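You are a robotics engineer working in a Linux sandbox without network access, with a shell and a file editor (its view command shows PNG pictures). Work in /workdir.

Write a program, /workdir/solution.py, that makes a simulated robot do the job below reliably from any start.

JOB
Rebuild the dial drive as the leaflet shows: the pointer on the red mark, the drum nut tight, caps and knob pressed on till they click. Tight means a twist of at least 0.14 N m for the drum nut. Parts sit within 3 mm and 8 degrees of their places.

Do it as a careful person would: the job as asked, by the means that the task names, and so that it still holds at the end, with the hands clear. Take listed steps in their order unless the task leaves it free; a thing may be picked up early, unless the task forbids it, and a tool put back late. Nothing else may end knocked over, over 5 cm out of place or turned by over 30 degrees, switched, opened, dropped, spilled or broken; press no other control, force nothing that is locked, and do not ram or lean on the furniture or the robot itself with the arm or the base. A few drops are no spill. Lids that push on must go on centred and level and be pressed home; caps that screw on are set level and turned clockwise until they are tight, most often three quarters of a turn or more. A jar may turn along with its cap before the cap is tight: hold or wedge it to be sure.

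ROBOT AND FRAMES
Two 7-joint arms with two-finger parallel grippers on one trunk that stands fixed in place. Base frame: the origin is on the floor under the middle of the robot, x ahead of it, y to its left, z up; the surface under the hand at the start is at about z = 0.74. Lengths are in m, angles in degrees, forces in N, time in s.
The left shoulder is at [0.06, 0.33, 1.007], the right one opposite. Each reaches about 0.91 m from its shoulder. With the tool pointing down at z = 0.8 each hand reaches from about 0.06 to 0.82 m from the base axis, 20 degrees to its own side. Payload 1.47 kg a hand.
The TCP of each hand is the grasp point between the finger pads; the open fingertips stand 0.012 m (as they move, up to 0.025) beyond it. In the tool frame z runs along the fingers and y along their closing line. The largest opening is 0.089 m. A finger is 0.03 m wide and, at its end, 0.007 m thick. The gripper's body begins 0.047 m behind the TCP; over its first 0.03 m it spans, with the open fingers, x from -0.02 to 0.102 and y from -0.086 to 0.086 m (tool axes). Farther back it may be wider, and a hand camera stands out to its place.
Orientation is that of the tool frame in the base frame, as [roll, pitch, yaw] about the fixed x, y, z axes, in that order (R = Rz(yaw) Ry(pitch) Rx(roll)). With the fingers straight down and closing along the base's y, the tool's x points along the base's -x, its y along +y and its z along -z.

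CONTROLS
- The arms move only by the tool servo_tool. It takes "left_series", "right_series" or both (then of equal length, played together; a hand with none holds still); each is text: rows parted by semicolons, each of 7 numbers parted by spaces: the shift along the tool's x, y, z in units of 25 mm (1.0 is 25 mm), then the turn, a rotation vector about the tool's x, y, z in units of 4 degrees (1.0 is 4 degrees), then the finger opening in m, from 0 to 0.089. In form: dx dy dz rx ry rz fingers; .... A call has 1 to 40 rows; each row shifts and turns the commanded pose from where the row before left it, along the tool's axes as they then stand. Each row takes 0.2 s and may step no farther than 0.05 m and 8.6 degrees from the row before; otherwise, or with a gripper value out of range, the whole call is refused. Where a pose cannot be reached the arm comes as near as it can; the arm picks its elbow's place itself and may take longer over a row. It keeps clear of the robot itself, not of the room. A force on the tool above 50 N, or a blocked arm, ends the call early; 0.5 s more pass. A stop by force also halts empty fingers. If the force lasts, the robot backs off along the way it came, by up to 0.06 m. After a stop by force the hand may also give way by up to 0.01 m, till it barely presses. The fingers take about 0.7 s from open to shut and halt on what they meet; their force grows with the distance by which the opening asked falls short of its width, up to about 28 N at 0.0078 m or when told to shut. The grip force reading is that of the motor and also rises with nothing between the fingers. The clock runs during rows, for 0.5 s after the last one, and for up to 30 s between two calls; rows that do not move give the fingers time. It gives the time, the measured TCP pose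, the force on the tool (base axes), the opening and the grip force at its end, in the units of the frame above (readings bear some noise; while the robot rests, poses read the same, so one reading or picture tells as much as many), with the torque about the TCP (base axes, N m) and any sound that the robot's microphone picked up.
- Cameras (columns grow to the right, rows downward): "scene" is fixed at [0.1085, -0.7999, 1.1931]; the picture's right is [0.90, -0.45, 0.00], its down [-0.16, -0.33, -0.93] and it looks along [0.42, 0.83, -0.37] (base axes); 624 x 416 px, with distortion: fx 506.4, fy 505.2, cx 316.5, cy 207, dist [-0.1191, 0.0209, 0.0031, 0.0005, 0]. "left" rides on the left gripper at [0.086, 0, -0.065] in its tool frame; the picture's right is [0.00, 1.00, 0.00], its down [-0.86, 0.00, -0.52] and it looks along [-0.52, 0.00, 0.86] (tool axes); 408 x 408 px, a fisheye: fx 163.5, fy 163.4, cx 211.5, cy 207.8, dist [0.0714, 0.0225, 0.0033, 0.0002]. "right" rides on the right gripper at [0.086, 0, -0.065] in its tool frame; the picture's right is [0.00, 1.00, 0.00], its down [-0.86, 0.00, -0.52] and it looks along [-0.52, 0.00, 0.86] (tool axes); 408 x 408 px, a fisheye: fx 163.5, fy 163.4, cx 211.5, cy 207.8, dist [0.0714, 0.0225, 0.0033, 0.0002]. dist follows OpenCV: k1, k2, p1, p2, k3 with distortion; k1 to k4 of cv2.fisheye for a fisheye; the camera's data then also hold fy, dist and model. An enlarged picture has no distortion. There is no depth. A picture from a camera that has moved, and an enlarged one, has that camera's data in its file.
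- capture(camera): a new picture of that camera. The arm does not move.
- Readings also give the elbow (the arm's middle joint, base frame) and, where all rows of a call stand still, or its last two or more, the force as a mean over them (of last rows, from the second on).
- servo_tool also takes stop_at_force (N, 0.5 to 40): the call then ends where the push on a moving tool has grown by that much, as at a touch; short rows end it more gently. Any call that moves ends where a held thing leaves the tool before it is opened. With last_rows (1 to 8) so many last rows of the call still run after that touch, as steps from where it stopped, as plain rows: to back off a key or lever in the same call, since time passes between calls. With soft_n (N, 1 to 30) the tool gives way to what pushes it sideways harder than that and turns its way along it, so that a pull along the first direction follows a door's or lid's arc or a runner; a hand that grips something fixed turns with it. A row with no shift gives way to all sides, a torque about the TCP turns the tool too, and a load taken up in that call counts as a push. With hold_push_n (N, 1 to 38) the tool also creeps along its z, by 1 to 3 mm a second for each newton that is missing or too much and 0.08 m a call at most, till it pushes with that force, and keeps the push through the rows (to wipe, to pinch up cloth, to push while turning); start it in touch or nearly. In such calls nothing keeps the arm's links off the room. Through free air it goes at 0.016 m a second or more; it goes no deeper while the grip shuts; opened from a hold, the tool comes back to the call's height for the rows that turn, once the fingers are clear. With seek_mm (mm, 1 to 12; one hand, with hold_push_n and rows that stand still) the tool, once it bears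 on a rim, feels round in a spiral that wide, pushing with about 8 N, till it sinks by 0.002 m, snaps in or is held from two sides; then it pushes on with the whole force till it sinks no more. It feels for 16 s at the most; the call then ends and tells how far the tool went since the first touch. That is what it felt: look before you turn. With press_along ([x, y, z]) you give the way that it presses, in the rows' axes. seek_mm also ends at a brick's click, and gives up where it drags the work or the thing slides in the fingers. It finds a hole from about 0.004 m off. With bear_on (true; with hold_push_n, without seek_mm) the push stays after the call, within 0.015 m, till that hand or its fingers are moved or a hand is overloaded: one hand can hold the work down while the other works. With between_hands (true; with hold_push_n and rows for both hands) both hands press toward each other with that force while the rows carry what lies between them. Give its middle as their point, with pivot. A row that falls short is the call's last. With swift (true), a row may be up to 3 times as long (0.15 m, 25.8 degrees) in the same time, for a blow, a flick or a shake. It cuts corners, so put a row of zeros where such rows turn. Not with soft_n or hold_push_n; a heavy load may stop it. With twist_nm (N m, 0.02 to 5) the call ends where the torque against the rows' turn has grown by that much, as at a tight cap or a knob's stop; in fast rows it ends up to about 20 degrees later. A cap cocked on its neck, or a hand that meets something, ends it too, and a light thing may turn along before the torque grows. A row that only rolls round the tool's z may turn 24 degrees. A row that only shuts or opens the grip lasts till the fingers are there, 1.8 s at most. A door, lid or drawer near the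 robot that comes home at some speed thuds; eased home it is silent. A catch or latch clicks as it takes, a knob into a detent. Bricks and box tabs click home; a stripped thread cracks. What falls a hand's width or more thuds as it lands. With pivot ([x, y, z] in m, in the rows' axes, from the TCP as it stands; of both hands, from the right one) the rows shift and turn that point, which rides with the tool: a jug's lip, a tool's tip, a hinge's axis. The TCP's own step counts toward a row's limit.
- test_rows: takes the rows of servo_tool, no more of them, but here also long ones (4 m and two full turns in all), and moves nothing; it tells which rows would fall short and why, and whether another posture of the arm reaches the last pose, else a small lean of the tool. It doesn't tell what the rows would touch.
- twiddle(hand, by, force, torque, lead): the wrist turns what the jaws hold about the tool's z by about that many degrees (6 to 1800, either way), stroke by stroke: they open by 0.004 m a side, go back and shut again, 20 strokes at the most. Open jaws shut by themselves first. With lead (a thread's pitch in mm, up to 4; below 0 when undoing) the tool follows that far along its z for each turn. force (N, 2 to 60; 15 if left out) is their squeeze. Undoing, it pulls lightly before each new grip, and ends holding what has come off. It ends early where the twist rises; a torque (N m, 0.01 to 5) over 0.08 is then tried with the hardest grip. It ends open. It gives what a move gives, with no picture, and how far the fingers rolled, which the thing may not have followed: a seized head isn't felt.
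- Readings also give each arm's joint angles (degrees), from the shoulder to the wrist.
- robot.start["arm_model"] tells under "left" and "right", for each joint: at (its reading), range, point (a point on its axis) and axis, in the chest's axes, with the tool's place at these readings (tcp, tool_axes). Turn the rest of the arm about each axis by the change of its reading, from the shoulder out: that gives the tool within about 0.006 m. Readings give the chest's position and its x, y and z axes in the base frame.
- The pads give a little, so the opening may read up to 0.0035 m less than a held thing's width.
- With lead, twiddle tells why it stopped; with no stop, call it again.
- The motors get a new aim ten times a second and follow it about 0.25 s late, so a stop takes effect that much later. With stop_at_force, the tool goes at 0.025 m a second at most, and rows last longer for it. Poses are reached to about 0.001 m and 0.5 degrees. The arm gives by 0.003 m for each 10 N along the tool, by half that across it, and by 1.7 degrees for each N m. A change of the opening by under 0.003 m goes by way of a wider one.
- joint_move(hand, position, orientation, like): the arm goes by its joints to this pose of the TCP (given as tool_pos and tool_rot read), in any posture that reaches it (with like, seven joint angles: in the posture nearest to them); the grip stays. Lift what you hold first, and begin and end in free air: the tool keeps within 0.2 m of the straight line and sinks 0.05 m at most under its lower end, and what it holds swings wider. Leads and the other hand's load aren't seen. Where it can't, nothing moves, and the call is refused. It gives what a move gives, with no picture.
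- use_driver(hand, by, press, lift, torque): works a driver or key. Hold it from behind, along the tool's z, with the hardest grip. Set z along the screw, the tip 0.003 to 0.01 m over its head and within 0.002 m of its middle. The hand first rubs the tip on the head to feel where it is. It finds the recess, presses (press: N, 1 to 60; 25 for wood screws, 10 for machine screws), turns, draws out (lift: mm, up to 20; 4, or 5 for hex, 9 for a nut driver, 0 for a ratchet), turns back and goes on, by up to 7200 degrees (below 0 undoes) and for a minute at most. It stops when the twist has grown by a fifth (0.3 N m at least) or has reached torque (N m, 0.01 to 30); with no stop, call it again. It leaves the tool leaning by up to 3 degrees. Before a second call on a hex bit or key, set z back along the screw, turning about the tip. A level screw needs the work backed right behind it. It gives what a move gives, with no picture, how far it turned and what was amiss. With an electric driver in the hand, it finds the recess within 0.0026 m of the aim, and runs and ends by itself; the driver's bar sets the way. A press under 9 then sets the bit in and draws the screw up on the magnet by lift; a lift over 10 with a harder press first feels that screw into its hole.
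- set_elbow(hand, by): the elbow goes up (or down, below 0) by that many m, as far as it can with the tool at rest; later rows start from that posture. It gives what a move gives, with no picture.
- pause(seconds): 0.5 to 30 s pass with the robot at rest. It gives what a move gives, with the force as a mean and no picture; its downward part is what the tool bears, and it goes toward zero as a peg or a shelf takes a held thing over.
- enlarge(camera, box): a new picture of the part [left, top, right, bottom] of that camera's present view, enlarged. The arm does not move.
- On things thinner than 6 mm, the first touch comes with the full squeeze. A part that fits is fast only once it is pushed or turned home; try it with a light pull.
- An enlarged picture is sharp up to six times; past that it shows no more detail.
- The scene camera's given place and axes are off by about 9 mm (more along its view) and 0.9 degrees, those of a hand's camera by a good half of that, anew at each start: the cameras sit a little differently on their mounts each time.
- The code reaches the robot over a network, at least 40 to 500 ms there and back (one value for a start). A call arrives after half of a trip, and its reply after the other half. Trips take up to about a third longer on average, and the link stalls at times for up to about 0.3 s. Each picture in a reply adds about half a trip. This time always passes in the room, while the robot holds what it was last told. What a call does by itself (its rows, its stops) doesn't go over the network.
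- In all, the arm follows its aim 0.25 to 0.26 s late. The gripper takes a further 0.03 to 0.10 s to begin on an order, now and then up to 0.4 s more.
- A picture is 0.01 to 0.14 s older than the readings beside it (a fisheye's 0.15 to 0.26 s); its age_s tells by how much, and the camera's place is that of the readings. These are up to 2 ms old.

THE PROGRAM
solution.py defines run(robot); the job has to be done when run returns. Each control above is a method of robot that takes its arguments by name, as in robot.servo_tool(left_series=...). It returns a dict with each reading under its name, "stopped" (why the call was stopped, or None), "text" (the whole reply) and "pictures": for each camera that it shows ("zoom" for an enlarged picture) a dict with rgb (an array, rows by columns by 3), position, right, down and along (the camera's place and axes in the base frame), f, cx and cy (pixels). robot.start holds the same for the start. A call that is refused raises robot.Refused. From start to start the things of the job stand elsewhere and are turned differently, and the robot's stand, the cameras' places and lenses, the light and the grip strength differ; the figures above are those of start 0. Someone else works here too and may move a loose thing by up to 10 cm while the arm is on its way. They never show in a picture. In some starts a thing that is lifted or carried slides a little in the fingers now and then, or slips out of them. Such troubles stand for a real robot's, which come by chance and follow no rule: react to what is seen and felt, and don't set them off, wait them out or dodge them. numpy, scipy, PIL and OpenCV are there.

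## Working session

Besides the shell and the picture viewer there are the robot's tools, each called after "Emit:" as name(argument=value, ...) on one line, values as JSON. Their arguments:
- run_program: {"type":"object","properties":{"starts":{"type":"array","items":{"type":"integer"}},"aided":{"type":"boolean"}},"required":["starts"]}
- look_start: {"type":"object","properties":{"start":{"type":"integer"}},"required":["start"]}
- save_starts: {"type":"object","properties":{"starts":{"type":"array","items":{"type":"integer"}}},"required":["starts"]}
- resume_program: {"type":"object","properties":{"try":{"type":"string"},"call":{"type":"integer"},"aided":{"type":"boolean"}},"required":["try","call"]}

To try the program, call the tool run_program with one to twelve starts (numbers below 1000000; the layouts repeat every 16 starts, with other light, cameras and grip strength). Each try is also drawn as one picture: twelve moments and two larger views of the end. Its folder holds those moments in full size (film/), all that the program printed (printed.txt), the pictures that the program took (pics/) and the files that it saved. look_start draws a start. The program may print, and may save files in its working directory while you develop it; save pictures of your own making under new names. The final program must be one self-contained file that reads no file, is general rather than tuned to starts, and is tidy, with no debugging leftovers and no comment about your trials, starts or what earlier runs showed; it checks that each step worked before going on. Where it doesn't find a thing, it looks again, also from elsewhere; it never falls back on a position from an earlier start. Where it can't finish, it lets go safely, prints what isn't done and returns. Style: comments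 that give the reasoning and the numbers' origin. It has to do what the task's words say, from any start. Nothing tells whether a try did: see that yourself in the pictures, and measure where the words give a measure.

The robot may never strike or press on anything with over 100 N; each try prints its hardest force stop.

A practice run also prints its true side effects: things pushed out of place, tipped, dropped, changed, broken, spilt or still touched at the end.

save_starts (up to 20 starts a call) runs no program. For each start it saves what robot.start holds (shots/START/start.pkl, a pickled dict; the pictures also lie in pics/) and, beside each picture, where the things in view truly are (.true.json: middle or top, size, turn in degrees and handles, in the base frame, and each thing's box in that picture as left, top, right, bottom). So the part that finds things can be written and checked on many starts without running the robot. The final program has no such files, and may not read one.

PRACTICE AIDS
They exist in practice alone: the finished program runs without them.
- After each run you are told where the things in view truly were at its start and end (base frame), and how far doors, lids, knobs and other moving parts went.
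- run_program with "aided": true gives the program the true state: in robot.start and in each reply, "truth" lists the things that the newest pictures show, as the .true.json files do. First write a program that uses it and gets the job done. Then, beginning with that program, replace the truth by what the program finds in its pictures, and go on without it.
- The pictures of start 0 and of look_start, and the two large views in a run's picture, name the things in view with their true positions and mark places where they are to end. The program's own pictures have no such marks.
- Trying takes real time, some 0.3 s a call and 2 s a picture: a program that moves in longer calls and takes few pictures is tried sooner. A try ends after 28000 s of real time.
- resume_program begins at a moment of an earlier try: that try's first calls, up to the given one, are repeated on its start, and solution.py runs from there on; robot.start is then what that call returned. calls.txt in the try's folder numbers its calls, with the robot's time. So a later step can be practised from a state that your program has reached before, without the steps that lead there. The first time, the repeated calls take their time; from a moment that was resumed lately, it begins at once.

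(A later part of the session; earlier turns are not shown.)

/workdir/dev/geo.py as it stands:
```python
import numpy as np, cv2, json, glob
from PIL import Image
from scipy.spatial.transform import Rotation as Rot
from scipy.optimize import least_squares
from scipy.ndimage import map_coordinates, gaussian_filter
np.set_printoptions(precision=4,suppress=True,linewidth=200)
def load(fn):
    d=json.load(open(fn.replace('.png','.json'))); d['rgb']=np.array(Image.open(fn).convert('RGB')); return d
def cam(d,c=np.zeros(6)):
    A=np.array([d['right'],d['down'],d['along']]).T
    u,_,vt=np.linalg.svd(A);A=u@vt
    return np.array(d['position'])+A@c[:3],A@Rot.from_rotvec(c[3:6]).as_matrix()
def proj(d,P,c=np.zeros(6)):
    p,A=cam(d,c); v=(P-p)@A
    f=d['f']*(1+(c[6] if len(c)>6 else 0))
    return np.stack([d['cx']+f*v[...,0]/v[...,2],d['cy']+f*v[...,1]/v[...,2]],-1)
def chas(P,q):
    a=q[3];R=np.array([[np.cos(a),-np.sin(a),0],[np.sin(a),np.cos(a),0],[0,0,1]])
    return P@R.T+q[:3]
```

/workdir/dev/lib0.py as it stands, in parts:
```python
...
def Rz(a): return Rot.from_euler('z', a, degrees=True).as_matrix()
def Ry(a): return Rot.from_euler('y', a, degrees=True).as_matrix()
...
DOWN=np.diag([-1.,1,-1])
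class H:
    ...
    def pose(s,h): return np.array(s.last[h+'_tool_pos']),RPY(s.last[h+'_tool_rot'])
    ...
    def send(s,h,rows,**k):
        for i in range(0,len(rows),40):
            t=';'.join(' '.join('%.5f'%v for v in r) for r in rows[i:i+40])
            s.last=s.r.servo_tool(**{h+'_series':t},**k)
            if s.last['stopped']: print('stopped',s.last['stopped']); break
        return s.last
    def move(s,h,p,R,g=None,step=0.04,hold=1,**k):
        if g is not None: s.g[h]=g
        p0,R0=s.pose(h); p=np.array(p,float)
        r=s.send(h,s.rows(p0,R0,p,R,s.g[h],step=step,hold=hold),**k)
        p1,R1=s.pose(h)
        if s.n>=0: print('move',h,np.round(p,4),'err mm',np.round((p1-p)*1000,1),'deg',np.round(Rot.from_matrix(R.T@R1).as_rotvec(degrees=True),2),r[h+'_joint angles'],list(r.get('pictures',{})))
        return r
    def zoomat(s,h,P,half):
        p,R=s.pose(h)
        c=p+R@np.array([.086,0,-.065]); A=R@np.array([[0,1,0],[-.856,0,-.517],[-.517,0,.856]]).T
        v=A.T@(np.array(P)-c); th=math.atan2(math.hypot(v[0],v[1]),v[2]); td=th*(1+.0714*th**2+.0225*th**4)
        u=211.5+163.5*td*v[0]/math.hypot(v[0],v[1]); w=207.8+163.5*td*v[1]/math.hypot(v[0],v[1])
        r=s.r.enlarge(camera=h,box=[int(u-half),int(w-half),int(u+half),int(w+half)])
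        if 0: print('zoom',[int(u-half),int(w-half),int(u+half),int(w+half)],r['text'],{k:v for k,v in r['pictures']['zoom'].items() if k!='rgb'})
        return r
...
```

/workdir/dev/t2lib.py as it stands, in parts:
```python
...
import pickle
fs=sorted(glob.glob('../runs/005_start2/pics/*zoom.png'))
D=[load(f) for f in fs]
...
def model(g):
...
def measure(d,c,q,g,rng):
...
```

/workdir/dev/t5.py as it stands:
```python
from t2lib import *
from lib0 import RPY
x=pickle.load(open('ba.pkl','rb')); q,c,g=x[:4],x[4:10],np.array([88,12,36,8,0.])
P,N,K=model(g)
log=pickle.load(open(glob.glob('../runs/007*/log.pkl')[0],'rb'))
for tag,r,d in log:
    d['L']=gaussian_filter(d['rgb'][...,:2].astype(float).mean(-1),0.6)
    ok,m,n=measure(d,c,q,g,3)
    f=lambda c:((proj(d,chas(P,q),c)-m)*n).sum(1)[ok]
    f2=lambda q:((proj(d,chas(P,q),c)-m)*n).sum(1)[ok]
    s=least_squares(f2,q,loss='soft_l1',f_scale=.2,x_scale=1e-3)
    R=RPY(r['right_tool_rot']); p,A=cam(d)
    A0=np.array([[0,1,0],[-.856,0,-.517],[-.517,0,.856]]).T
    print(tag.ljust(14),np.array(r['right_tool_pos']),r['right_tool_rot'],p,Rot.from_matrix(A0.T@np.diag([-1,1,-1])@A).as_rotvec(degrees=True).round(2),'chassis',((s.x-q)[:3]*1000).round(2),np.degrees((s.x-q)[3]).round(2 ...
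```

```bash
cd /workdir/dev; sed -i "s/006\*/007*/; s/'mount',(R.T@(p-r\['right_tool_pos'\])\*1000).round(1),Rot.from_matrix(A0.T@R.T@A).as_rotvec(degrees=True).round(2)/p,Rot.from_matrix(A0.T@np.diag([-1,1,-1])@A).as_rotvec(degrees=True).round(2)/" t5.py; python3 t5.py
```

```text
[0.03, 0, 0]   [0.5034 0.0354 0.8789] [180.0, 0.1, -180.0] [0.4166 0.0353 0.9436] [-0.1   0.04 -0.01] chassis [-1.1   0.31  0.73] 0.19 0.06
pause 6.0      [0.5035 0.0351 0.8786] [180.0, 0.1, -180.0] [0.4167 0.0352 0.9435] [-0.1   0.04 -0.  ] chassis [-0.71 -0.24  0.86] 0.1 0.07
pause 7.7      [0.5035 0.0351 0.8786] [180.0, 0.1, -180.0] [0.4167 0.0352 0.9435] [-0.1   0.04 -0.  ] chassis [-0.7  -0.26  0.88] 0.1 0.08
pause 11.3     [0.5035 0.0351 0.8786] [180.0, 0.1, -180.0] [0.4167 0.0352 0.9435] [-0.1   0.04 -0.01] chassis [-0.7  -0.27  0.88] 0.1 0.07
[-0.03, 0, 0]  [0.5046 0.0336 0.8774] [-179.9, -0.1, 179.9] [0.4186 0.0338 0.9421] [ 0.01 -0.07  0.06] chassis [ 1.41 -0.97  0.78] -0.1 0.11
pause 14.5     [0.5046 0.0337 0.8777] [-179.9, 0.0, 179.9] [0.4182 0.0341 0.9422] [-0.07 -0.02  0.06] chassis [-0.56  0.02  0.68] 0.17 0.07
pause 16.2     [0.5046 0.0337 0.8776] [-179.9, 0.0, 179.9] [0.4183 0.0341 0.9422] [-0.07 -0.02  0.06] chassis [-0.48  0.02  0.73] 0.16 0.07
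pause 19.9     [0.5046 0.0337 0.8776] [-179.9, 0.0, 179.9] [0.4182 0.0342 0.9421] [-0.07 -0.02  0.06] chassis [-0.56  0.1   0.63] 0.16 0.07
[0, 0.03, 0]   [0.5042 0.0346 0.8777] [179.6, -0.1, -179.9] [0.4181 0.0342 0.9427] [0.09 0.43 0.17] chassis [ 0.38 -1.52  0.85] 0.01 0.08
pause 23.0     [0.5041 0.0351 0.8777] [179.6, -0.1, -179.9] [0.4179 0.0346 0.9426] [0.1  0.43 0.14] chassis [-0.67 -0.29  0.63] 0.1 0.05
pause 24.8     [0.5041 0.035  0.8777] [179.6, -0.1, -179.9] [0.418  0.0346 0.9427] [0.1  0.43 0.15] chassis [-0.55 -0.26  0.72] 0.09 0.05
pause 28.4     [0.5041 0.035  0.8777] [179.6, -0.1, -179.9] [0.418  0.0346 0.9427] [0.1  0.43 0.15] chassis [-0.6  -0.26  0.73] 0.07 0.07
[0, -0.03, 0]  [0.5038 0.0347 0.8789] [-179.8, -0.1, -179.9] [0.4175 0.0346 0.9438] [ 0.03 -0.03 -0.12] chassis [-1.34  0.72  0.84] 0.17 0.06
pause 31.6     [0.5038 0.0344 0.8791] [-179.9, 0.0, -179.9] [0.4176 0.0343 0.944 ] [-0.   -0.   -0.08] chassis [-0.59 -0.22  1.  ] 0.1 0.06
pause 33.3     [0.5039 0.0344 0.8791] [-179.9, 0.0, -179.9] [0.4176 0.0343 0.944 ] [-0.   -0.01 -0.09] chassis [-0.6  -0.24  1.02] 0.1 0.06
pause 37.0     [0.5039 0.0344 0.8791] [-179.9, 0.0, -179.9] [0.4176 0.0343 0.944 ] [-0.   -0.01 -0.09] chassis [-0.6  -0.23  1.03] 0.1 0.06
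[0, 0, 0.03]   [0.5016 0.0357 0.8779] [-179.8, -0.1, -179.9] [0.4151 0.036  0.9431] [ 0.05 -0.02 -0.12] chassis [-1.26 -0.51 -0.22] 0.16 0.06
pause 40.1     [0.5018 0.0361 0.8786] [-179.9, 0.0, -179.9] [0.4153 0.036  0.9436] [-0.01  0.02 -0.1 ] chassis [-0.66 -0.24  0.91] 0.11 0.08
pause 41.8     [0.5018 0.0361 0.8786] [-179.9, 0.0, -179.9] [0.4153 0.036  0.9435] [-0.01  0.02 -0.1 ] chassis [-0.65 -0.23  0.86] 0.11 0.07
pause 45.5     [0.5018 0.0361 0.8786] [-179.9, 0.0, -179.9] [0.4153 0.036  0.9435] [-0.01  0.02 -0.1 ] chassis [-0.66 -0.23  0.85] 0.11 0.07
[0, 0, -0.02]  [0.5041 0.0346 0.8787] [180.0, 0.1, -179.9] [0.4177 0.0343 0.9435] [-0.13  0.12 -0.07] chassis [-0.21  0.32  1.45] 0.06 0.07
pause 48.7     [0.5041 0.0346 0.8786] [180.0, 0.1, -179.9] [0.4177 0.0344 0.9434] [-0.13  0.1  -0.08] chassis [-0.58  0.01  0.86] 0.08 0.07
pause 50.4     [0.5041 0.0346 0.8786] [180.0, 0.1, -179.9] [0.4177 0.0344 0.9434] [-0.13  0.11 -0.08] chassis [-0.57  0.02  0.84] 0.08 0.07
pause 54.1     [0.5041 0.0346 0.8786] [180.0, 0.1, -179.9] [0.4177 0.0344 0.9434] [-0.13  0.11 -0.08] chassis [-0.57  0.01  0.84] 0.08 0.07
```

```bash
cd /workdir; cat dev/lib0.py > solution.py; cat >> solution.py <<'EOF'
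def run(robot):
    h=H(robot); h.n=-1
    np.set_printoptions(precision=2,suppress=True,linewidth=200)
    C=np.array([.521,.035,.772]); log=[]
    al=np.array([-.517,0,.856])
    h.move('left',[0.40,0.3,1.0],DOWN)
    for hand in ('right','left'):
        for yaw,pitch,dist,dy,half in ((0,0,.20,0,90),(0,20,.2,0,90),(0,-15,.19,0,90),(50,0,.2,0,90),(-50 if hand=='right' else 25,0,.2,0,90),(100 if hand=='left' else -100,0,.2,0,90),(0,0,.15,-.08,60),(0,0,.15,.08,60),(-60 if hand=='right' else 60,0,.15,.08,60),(-60 if hand=='right' else 60,0,.15,-.08,60)):
            R=Rz(yaw)@Ry(pitch)@DOWN
            T=C+[0,dy,0]
            cam=T-R@al*dist
            p=cam-R@np.array([.086,0,-.065])
            if p[2]<0.845: p[2]=0.845
            h.move(hand,p,R); h.last=robot.pause(seconds=.6)
            h.zoomat(hand,T,half)
        h.move(hand,[0.42,-0.25 if hand=='right' else 0.3,.9],DOWN)
    hand='right'
    h.move(hand,[.42,-.1,.85],DOWN); h.last=robot.pause(seconds=.6)
    p0,R0=h.pose(hand); cum=np.zeros(3)
    for d in [[0,0,0]]*2+[[.5,0,0]]*5+[[-.5,0,0]]*5+[[0,.5,0]]*5+[[0,-.5,0]]*5+[[0,0,20],[0,0,-20],[0,0,20],[0,0,-20],[0,0,5],[0,0,5],[0,0,5],[0,0,5]]:
        cum+=d
        h.send(hand,[[*(np.array(d)/25),0,0,0,.089],[0]*6+[.089]])
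        a=R0.T@(h.pose(hand)[0]-p0)*1000
        h.last=robot.pause(seconds=.6)
        p,R=h.pose(hand)
        print(cum,a-cum,R0.T@(p-p0)*1000-cum,Rot.from_matrix(R0.T@R).as_rotvec(degrees=True))
    for g in (.089,.06,.035,.02,0.0):
        h.move(hand,[.42,-.1,.785],DOWN,g=g,hold=4)
        r=h.send(hand,[[0,0,.1,0,0,0,g]]*12,stop_at_force=3)
        print(g,r['right_tool_pos'],r['right_wrist_force'],r['right_finger_gap'],r['right_gripper_force'],r['stopped'])
        r=h.last=robot.pause(seconds=1)
        print('   ',r['right_tool_pos'],r['right_wrist_force'])
EOF
```

```text
(no output)
```

Emit:
run_program(starts=[2])

```text
start 2: the program ran to its end; ended at 169 s after 140 calls; force stops 0; side effects: drive board is still touched; picture: runs/008_start2/film.png
truly, at the start (base frame, m): dial drive chassis middle [0.521, 0.035, 0.781], turned -90.0 degrees; nylon pulley middle [0.447, 0.269, 0.755], turned 65.0 degrees; nylon pulley middle [0.635, 0.18, 0.755], turned -136.0 degrees; nylon pulley middle [0.419, 0.006, 0.755], turned -91.0 degrees; cord drum middle [0.59, -0.171, 0.761], turned -112.0 degrees; zinc flywheel middle [0.378, 0.116, 0.758], turned -1.0 degrees; orange pointer middle [0.302, -0.11, 0.757], turned -47.0 degrees; red axle cap middle [0.611, -0.047, 0.757], turned -107.0 degrees; red axle cap middle [0.288, 0.142, 0.746], turned -60.0 degrees; red axle cap middle [0.565, 0.264, 0.757], turned -108.0 degrees; drum nut middle [0.368, 0.053, 0.757], turned 38.0 degrees; black drive knob middle [0.496, -0.185, 0.761], turned -88.0 degrees; green job board middle [0.485, 0.035, 0.745], turned -90.0 degrees; blue t-shirt middle [0.522, 0.488, 0.788]; wash basket middle [0.5, 0.48, 0.765], turned -180.0 degrees
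truly, at the end (base frame, m): dial drive chassis middle [0.521, 0.035, 0.781], turned -90.0 degrees; nylon pulley middle [0.447, 0.269, 0.755], turned 65.0 degrees; nylon pulley middle [0.635, 0.18, 0.755], turned -136.0 degrees; nylon pulley middle [0.419, 0.006, 0.755], turned -91.0 degrees; cord drum middle [0.59, -0.171, 0.761], turned -112.0 degrees; zinc flywheel middle [0.378, 0.116, 0.758], turned -1.0 degrees; orange pointer middle [0.302, -0.11, 0.757], turned -47.0 degrees; red axle cap middle [0.611, -0.047, 0.757], turned -107.0 degrees; red axle cap middle [0.288, 0.142, 0.746], turned -60.0 degrees; red axle cap middle [0.565, 0.264, 0.757], turned -108.0 degrees; drum nut middle [0.368, 0.053, 0.757], turned 38.0 degrees; black drive knob middle [0.496, -0.185, 0.761], turned -88.0 degrees; green job board middle [0.485, 0.035, 0.745], turned -90.0 degrees; blue t-shirt middle [0.522, 0.488, 0.788]; wash basket middle [0.5, 0.48, 0.765], turned -180.0 degrees; folded blue t-shirt middle [0.501, -0.409, 0.749], turned -91.0 degrees
34  0.4 ] [0. 0. 0.]
[0. 0. 0.] [-0.   0.3  1.1] [0.2 0.3 1.5] [0. 0. 0.]
[0. 0. 5.] [-0.11  0.61  2.1 ] [-0.31  0.61  1.8 ] [0. 0. 0.]
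[ 0.  0. 10.] [0.78 1.22 1.7 ] [0.68 1.32 1.6 ] [0. 0. 0.]
[ 0.  0. 15.] [0.37 1.03 1.9 ] [0.27 1.03 1.7 ] [0. 0. 0.]
[ 0.  0. 20.] [0.16 0.34 1.8 ] [0.16 0.34 1.7 ] [0. 0. 0.]
stopped stopped in row 11 (right hand): the force on the tool changed by as much as was asked; the commanded pose now lies on the row's line, as far along as the tool got
0.089 [0.4213, -0.099, 0.7633] [-0.2, -0.6, 1.3] 0.0888 0.1 stopped in row 11 (right hand): the force on the tool changed by as much as was asked; the commanded pose now lies on the row's line, as far along as the tool got
    [0.4213, -0.099, 0.7633] [-0.5, -0.1, 0.4]
stopped stopped in row 7 (right hand): the force on the tool changed by as much as was asked; the commanded pose now lies on the row's line, as far along as the tool got
0.06 [0.419, -0.1002, 0.7722] [0.3, 0.1, 1.1] 0.06 0.1 stopped in row 7 (right hand): the force on the tool changed by as much as was asked; the commanded pose now lies on the row's line, as far along as the tool got
    [0.419, -0.1002, 0.7722] [1.0, 0.0, 0.8]
stopped stopped in row 6 (right hand): the force on the tool changed by as much as was asked; the commanded pose now lies on the row's line, as far along as the tool got
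0.035 [0.4203, -0.0996, 0.7757] [0.3, -0.3, -0.1] 0.0347 0.1 stopped in row 6 (right hand): the force on the tool changed by as much as was asked; the commanded pose now lies on the row's line, as far along as the tool got
    [0.4202, -0.0997, 0.7757] [0.2, -0.7, 0.5]
stopped stopped in row 5 (right hand): the force on the tool changed by as much as was asked; the commanded pose now lies on the row's line, as far along as the tool got
0.02 [0.4194, -0.101, 0.7764] [-0.3, 0.2, 1.3] 0.0201 0.1 stopped in row 5 (right hand): the force on the tool changed by as much as was asked; the commanded pose now lies on the row's line, as far along as the tool got
    [0.4193, -0.101, 0.7765] [-0.1, 0.1, 0.1]
stopped stopped in row 5 (right hand): the force on the tool changed by as much as was asked; the commanded pose now lies on the row's line, as far along as the tool got
0.0 [0.4195, -0.0998, 0.7756] [0.3, 0.5, 2.0] 0.0001 20.3 stopped in row 5 (right hand): the force on the tool changed by as much as was asked; the commanded pose now lies on the row's line, as far along as the tool got
    [0.4205, -0.0995, 0.7754] [-0.1, 1.0, -0.8]
```

```bash
cd /workdir; head -30 runs/008_start2/printed.txt
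```

```text
[0. 0. 0.] [0. 0. 0.] [0. 0. 0.] [0. 0. 0.]
[0. 0. 0.] [0. 0. 0.] [0. 0. 0.] [0. 0. 0.]
[0.5 0.  0. ] [-0.3  1.   1. ] [-0.3  0.9  1. ] [0. 0. 0.]
[1. 0. 0.] [-0.8  1.   1. ] [-0.4  0.7  1. ] [0. 0. 0.]
[1.5 0.  0. ] [-0.   0.3  1.3] [-0.1  0.3  1.2] [0. 0. 0.]
[2. 0. 0.] [-0.6  0.3  1.2] [-0.6  0.3  1.2] [0. 0. 0.]
[2.5 0.  0. ] [-1.1  0.3  1.2] [-1.1  0.3  1.2] [0. 0. 0.]
[2. 0. 0.] [-0.6  0.3  1.2] [-0.6  0.3  1.2] [0. 0. 0.]
[1.5 0.  0. ] [-0.1  0.3  1.2] [-0.1  0.3  1.2] [0. 0. 0.]
[1. 0. 0.] [-0.5  0.8  1. ] [-0.4  0.8  1. ] [0. 0. 0.]
[0.5 0.  0. ] [-0.9  0.8  1.1] [-0.8  0.8  1.1] [0. 0. 0.]
[0. 0. 0.] [-0.3  0.8  1.1] [-0.3  0.8  1.1] [0. 0. 0.]
[0.  0.5 0. ] [-0.3  0.3  1.1] [-0.3  0.3  1.1] [0. 0. 0.]
[0. 1. 0.] [0.  0.8 1.2] [0.  0.7 1.2] [0. 0. 0.]
[0.  1.5 0. ] [-1.4   0.3   1.19] [-1.4   0.4   1.19] [0. 0. 0.]
[0. 2. 0.] [-1.4  -0.1   1.19] [-1.4  -0.1   1.19] [0. 0. 0.]
[0.  2.5 0. ] [-0.5   0.8   1.09] [-0.5   0.7   1.09] [0. 0. 0.]
[0. 2. 0.] [-0.5   1.2   1.09] [-0.5   1.2   1.09] [0. 0. 0.]
[0.  1.5 0. ] [-0.9   0.81  2.29] [-0.9   0.91  2.19] [0. 0. 0.]
[0. 1. 0.] [-0.9   1.41  2.19] [-0.9   1.41  2.19] [0. 0. 0.]
[0.  0.5 0. ] [-0.   0.4  1. ] [-0.   0.4  1. ] [0. 0. 0.]
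[0. 0. 0.] [-0.3 -0.3  1.1] [-0.2 -0.1  1.1] [0. 0. 0.]
[ 0.  0. 20.] [-0.64  0.74  1.5 ] [-0.54  0.64  1.6 ] [0. 0. 0.]
[0. 0. 0.] [-0.7  0.2  1. ] [-0.5  0.2  1.2] [0. 0. 0.]
[ 0.  0. 20.] [0.06 0.34 0.6 ] [-0.04  0.34  0.4 ] [0. 0. 0.]
[0. 0. 0.] [-0.   0.3  1.1] [0.2 0.3 1.5] [0. 0. 0.]
[0. 0. 5.] [-0.11  0.61  2.1 ] [-0.31  0.61  1.8 ] [0. 0. 0.]
[ 0.  0. 10.] [0.78 1.22 1.7 ] [0.68 1.32 1.6 ] [0. 0. 0.]
[ 0.  0. 15.] [0.37 1.03 1.9 ] [0.27 1.03 1.7 ] [0. 0. 0.]
[ 0.  0. 20.] [0.16 0.34 1.8 ] [0.16 0.34 1.7 ] [0. 0. 0.]
```

```bash
cd /workdir/dev; sed -i 's/005_start2/008_start2/' t2lib.py; cat > t6.py <<'EOF'
from t2lib import *
x=pickle.load(open('ba.pkl','rb'))
def un(x): return x[:4],x[4:11],x[11:18],x[18:]
def res(x,per=False):
    q,c0,c1,g=un(x); P,N,K=model(g); out=[]
    for i,(d,(ok,m,n)) in enumerate(zip(D,M)):
        out.append(((proj(d,chas(P,q),c0 if i<10 else c1)-m)*n).sum(1)[ok])
    if per: return out
    return np.concatenate(out+[[(g[1]+g[2]-48)*10,(g[3]-8.2)*.01,g[4]*.01,c0[6]*FW,c1[6]*FW]])
for FW in (1e5,1e5,1e5,1):
    q1,c0,c1,g1=un(x)
    M=[measure(d,c0 if i<10 else c1,q1,g1,3) for i,d in enumerate(D)]
    x=least_squares(res,x,x_scale=np.r_[[1e-3]*18,[1]*5],loss='soft_l1',f_scale=.3).x
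    q1,c0,c1,g1=un(x)
    print(q1[:3],np.degrees(q1[3]),c0[:3]*1000,np.degrees(c0[3:6]),c0[6].round(4),c1[:3]*1000,np.degrees(c1[3:6]),c1[6].round(4),g1)
    print(np.array([np.sqrt(np.median(o**2)) if len(o) else 0 for o in res(x,True)]).round(2))
    if FW>1: pickle.dump(x,open('ba2.pkl','wb'))
q1,c0,c1,g1=un(pickle.load(open('ba2.pkl','rb')))
P,N,K=model(g1)
for i,(d,(ok,m,n)) in enumerate(zip(D,M)):
    c=c0 if i<10 else c1
    f=lambda q:((proj(d,chas(P,q),c)-m)*n).sum(1)[ok]
    r=least_squares(f,q1,loss='soft_l1',f_scale=.2,x_scale=1e-3)
    print(i,((r.x-q1)[:3]*1000).round(2),np.degrees((r.x-q1)[3]).round(2),np.median(abs(r.fun)).round(2))
EOF
python3 t6.py | tail -24
```

```text
[0.5199 0.0357 0.7709] -89.98960365139047 [-0.524 -7.528  7.162] [-0.112  -0.0999 -0.1877] 0.0 [-0.2766  2.0658 -6.0177] [0.5245 0.0029 0.4693] -0.0 [87.9366 11.9327 36.0673  7.9972  0.0112]
[0.19 0.1  0.31 0.11 0.14 0.22 0.28 0.23 0.55 0.28 0.14 0.23 0.17 0.09 0.1  0.27 0.15 0.13 0.13 0.3 ]
[0.5199 0.0357 0.7709] -89.99358976946156 [-0.5079 -7.9132  5.232 ] [-0.2308 -0.0983 -0.1872] 0.0109 [-0.292   2.1139 -5.6232] [0.5408 0.0098 0.4685] -0.0019 [87.9389 11.9322 36.0678  7.9964  0.0245]
[0.16 0.1  0.29 0.13 0.15 0.2  0.33 0.28 0.59 0.39 0.13 0.23 0.15 0.09 0.1  0.26 0.12 0.11 0.13 0.3 ]
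0 [-0.33 -0.11  0.2 ] -0.0 0.07
1 [-0.06  0.01  0.1 ] 0.03 0.08
2 [-0.59 -0.21  0.03] 0.01 0.2
3 [-0.26  0.14  0.4 ] 0.0 0.03
4 [-0.08 -0.09 -0.09] 0.03 0.03
5 [ 0.07 -0.19 -0.  ] 0.06 0.15
6 [-0.55 -0.01  0.66] 0.01 0.12
7 [-0.23 -0.09  0.17] 0.06 0.22
8 [0.05 0.33 0.43] 0.06 0.15
9 [-0.11 -0.32  0.12] 0.09 0.06
10 [ 0.2   0.07 -0.11] -0.0 0.07
11 [-0.21  0.04 -0.22] 0.0 0.12
12 [-0.13  0.02 -0.1 ] -0.07 0.11
13 [ 0.15  0.09 -0.12] -0.06 0.07
14 [ 0.16  0.18 -0.16] -0.04 0.03
15 [ 0.28 -0.18  0.16] -0.06 0.17
16 [-0.08  0.06  0.06] -0.05 0.08
17 [-0.08  0.09  0.12] -0.04 0.08
18 [-0.    0.12 -0.12] -0.05 0.08
19 [-0.04 -0.04  0.41] -0.04 0.17
```

```bash
cd /workdir/dev; cat > t7.py <<'EOF'
from t2lib import *
x=pickle.load(open('ba2.pkl','rb'))
q,c0,c1=x[:4].copy(),x[4:10],x[11:17]
q[:3]=chas(np.array([0,.001,0]),q)
g=np.array([87.94,10.93,35.07,8,0]); P,N,K=model(g)
Q=[]
for i,d in enumerate(D):
    c=c0 if i<10 else c1
    ok,m,n=measure(d,c,q,g,2)
    Q.append(least_squares(lambda q:((proj(d,chas(P,q),c)-m)*n).sum(1)[ok],q,loss='soft_l1',f_scale=.2,x_scale=1e-3).x)
    d['c']=c;d['q']=Q[-1];d['F']=gaussian_filter(np.log(d['rgb'].astype(float)+15),(.7,.7,0))
def local_cam(d):
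    p,A=cam(d,d['c']);a=d['q'][3];R=np.array([[np.cos(a),-np.sin(a),0],[np.sin(a),np.cos(a),0],[0,0,1]]);return (p-d['q'][:3])@R*1000
def pr(d,P): return proj(d,chas(P/1000,d['q']),d['c'])
def post(v,C,mask=None):
    x,y,hr,hh,r,top,rt=v; P=[];T=[];V=[]
    c=C[:2]-[x,y]; az=np.arctan2(c[1],c[0]); u=c/np.linalg.norm(c)
    for k in range(6):
        a=np.radians([30+60*k,90+60*k]); E=np.c_[x+hr*np.cos(a),y+hr*np.sin(a)]
        mid=E.mean(0)-[x,y]; mid/=np.linalg.norm(mid)
        for t in (.2,.35,.5,.65,.8):
            p=E[0]+t*(E[1]-E[0]); w=p-[x,y]
            vis=(w@u>0) or abs(w[0]*u[1]-w[1]*u[0])>r+.5
            P+=[[*p,hh],[*p,0]];T+=[[*(E[1]-E[0]),0]]*2;V+=[vis and mid@u<-.2,mid@u>.3]
    for s in (-1,1):
        for t in np.linspace(.2,.85,8):
            P.append([x-s*u[1]*r,y+s*u[0]*r,hh+t*(top-hh)]);T.append([0,0,1]);V.append(True)
    for a in np.linspace(0,2*np.pi,16,endpoint=False):
        P.append([x+rt*np.cos(a),y+rt*np.sin(a),top]);T.append([-np.sin(a),np.cos(a),0]);V.append(True)
    return np.array(P),np.array(T,float),np.array(V)
def rail(v,C):
    x0,x1,y0,y1,h=v;P=[];T=[];V=[]
    for t in np.linspace(.05,.95,15):
        xx=x0+t*(x1-x0)
        P+=[[xx,y0,0],[xx,y1,0],[xx,y0,h],[xx,y1,h]];T+=[[1,0,0]]*4;V+=[C[1]<y0-30,C[1]>y1+30,True,True]
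    for t in np.linspace(.2,.8,5):
        for xx in (x0,x1):
            P+=[[xx,y0,t*h]];T+=[[0,0,1]];V+=[C[1]<y0-30]
    return np.array(P),np.array(T,float),np.array(V)
def meas(d,P,T,V,rng):
    u=pr(d,P);t=pr(d,P+T*.1)-u;t/=np.linalg.norm(t,axis=1)[:,None];n=np.c_[t[:,1],-t[:,0]]
    s=np.arange(-rng,rng+.01,.2)
    def prof(o):
        xy=u[:,None]+n[:,None]*(s+o)[None,:,None]
        return np.stack([map_coordinates(d['F'][...,k],[xy[...,1],xy[...,0]],order=1,mode='nearest') for k in range(3)],-1)
    e=np.linalg.norm(prof(.6)-prof(-.6),axis=-1);j=e.argmax(1)
    return V&(e.max(1)>.08)&(j>0)&(j<len(s)-1)&(u>3).all(1)&(u<404).all(1),u+n*s[j][:,None],n
def fit(fn,v):
    v=np.array(v,float)
    for rng in (6,5,4,3,2.5,2,1.6):
        M=[meas(d,*fn(v,local_cam(d)),rng) for d in D]
        r=least_squares(lambda v:np.concatenate([((pr(d,fn(v,local_cam(d))[0])-m)*n).sum(1)[ok] for d,(ok,m,n) in zip(D,M)]),v,loss='cauchy',f_scale=rng/4,max_nfev=8);v=r.x
    print(v.round(2),np.median(abs(r.fun)).round(2));return v
if __name__=='__main__':
    V=[fit(post,v) for v in ([-112,44,5.8,6,2,28,1.3],[112,44,5.8,6,2,28,1.3],[8,-9,5.8,6,2,28,1.3],[-63,-19,10,6,3,40,2.2],[71,-25,9,6,3,30,2.2])]
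    vr=fit(rail,[-88,88,43,46,12])
    pickle.dump((V,vr),open('posts.pkl','wb'))
    ims=[]
    for i in (6,7,8,19):
        d=D[i];im=cv2.resize(d['rgb'],None,fx=2,fy=2,interpolation=cv2.INTER_CUBIC)
        for fn,v in [(post,v) for v in V]+[(rail,vr)]:
            P,T,Vv=fn(v,local_cam(d))
            for u in pr(d,P[Vv]): cv2.circle(im,tuple(((u*2+.5)*16).astype(int)),12,(0,0,255),-1,cv2.LINE_AA,4)
        ims.append(im[150:700])
    Image.fromarray(np.vstack([np.hstack(ims[:2]),np.hstack(ims[2:])])).save('../pics/m.png')
EOF
python3 t7.py
```

```text
[-111.82   42.82    5.53    5.75    1.96   21.67    0.67] 0.2
[111.84  42.97   5.64   5.54   1.95  28.99   1.66] 0.2
[ 8.06 -8.93  5.69  5.32  1.98 21.22  0.84] 0.25
[-61.96 -18.84  10.12   5.4    2.89  39.37   1.98] 0.25
[ 71.99 -24.81   9.14   3.46   2.89  28.31   2.12] 0.3
[-87.8   87.79  41.55  41.52  11.12] 0.2
```

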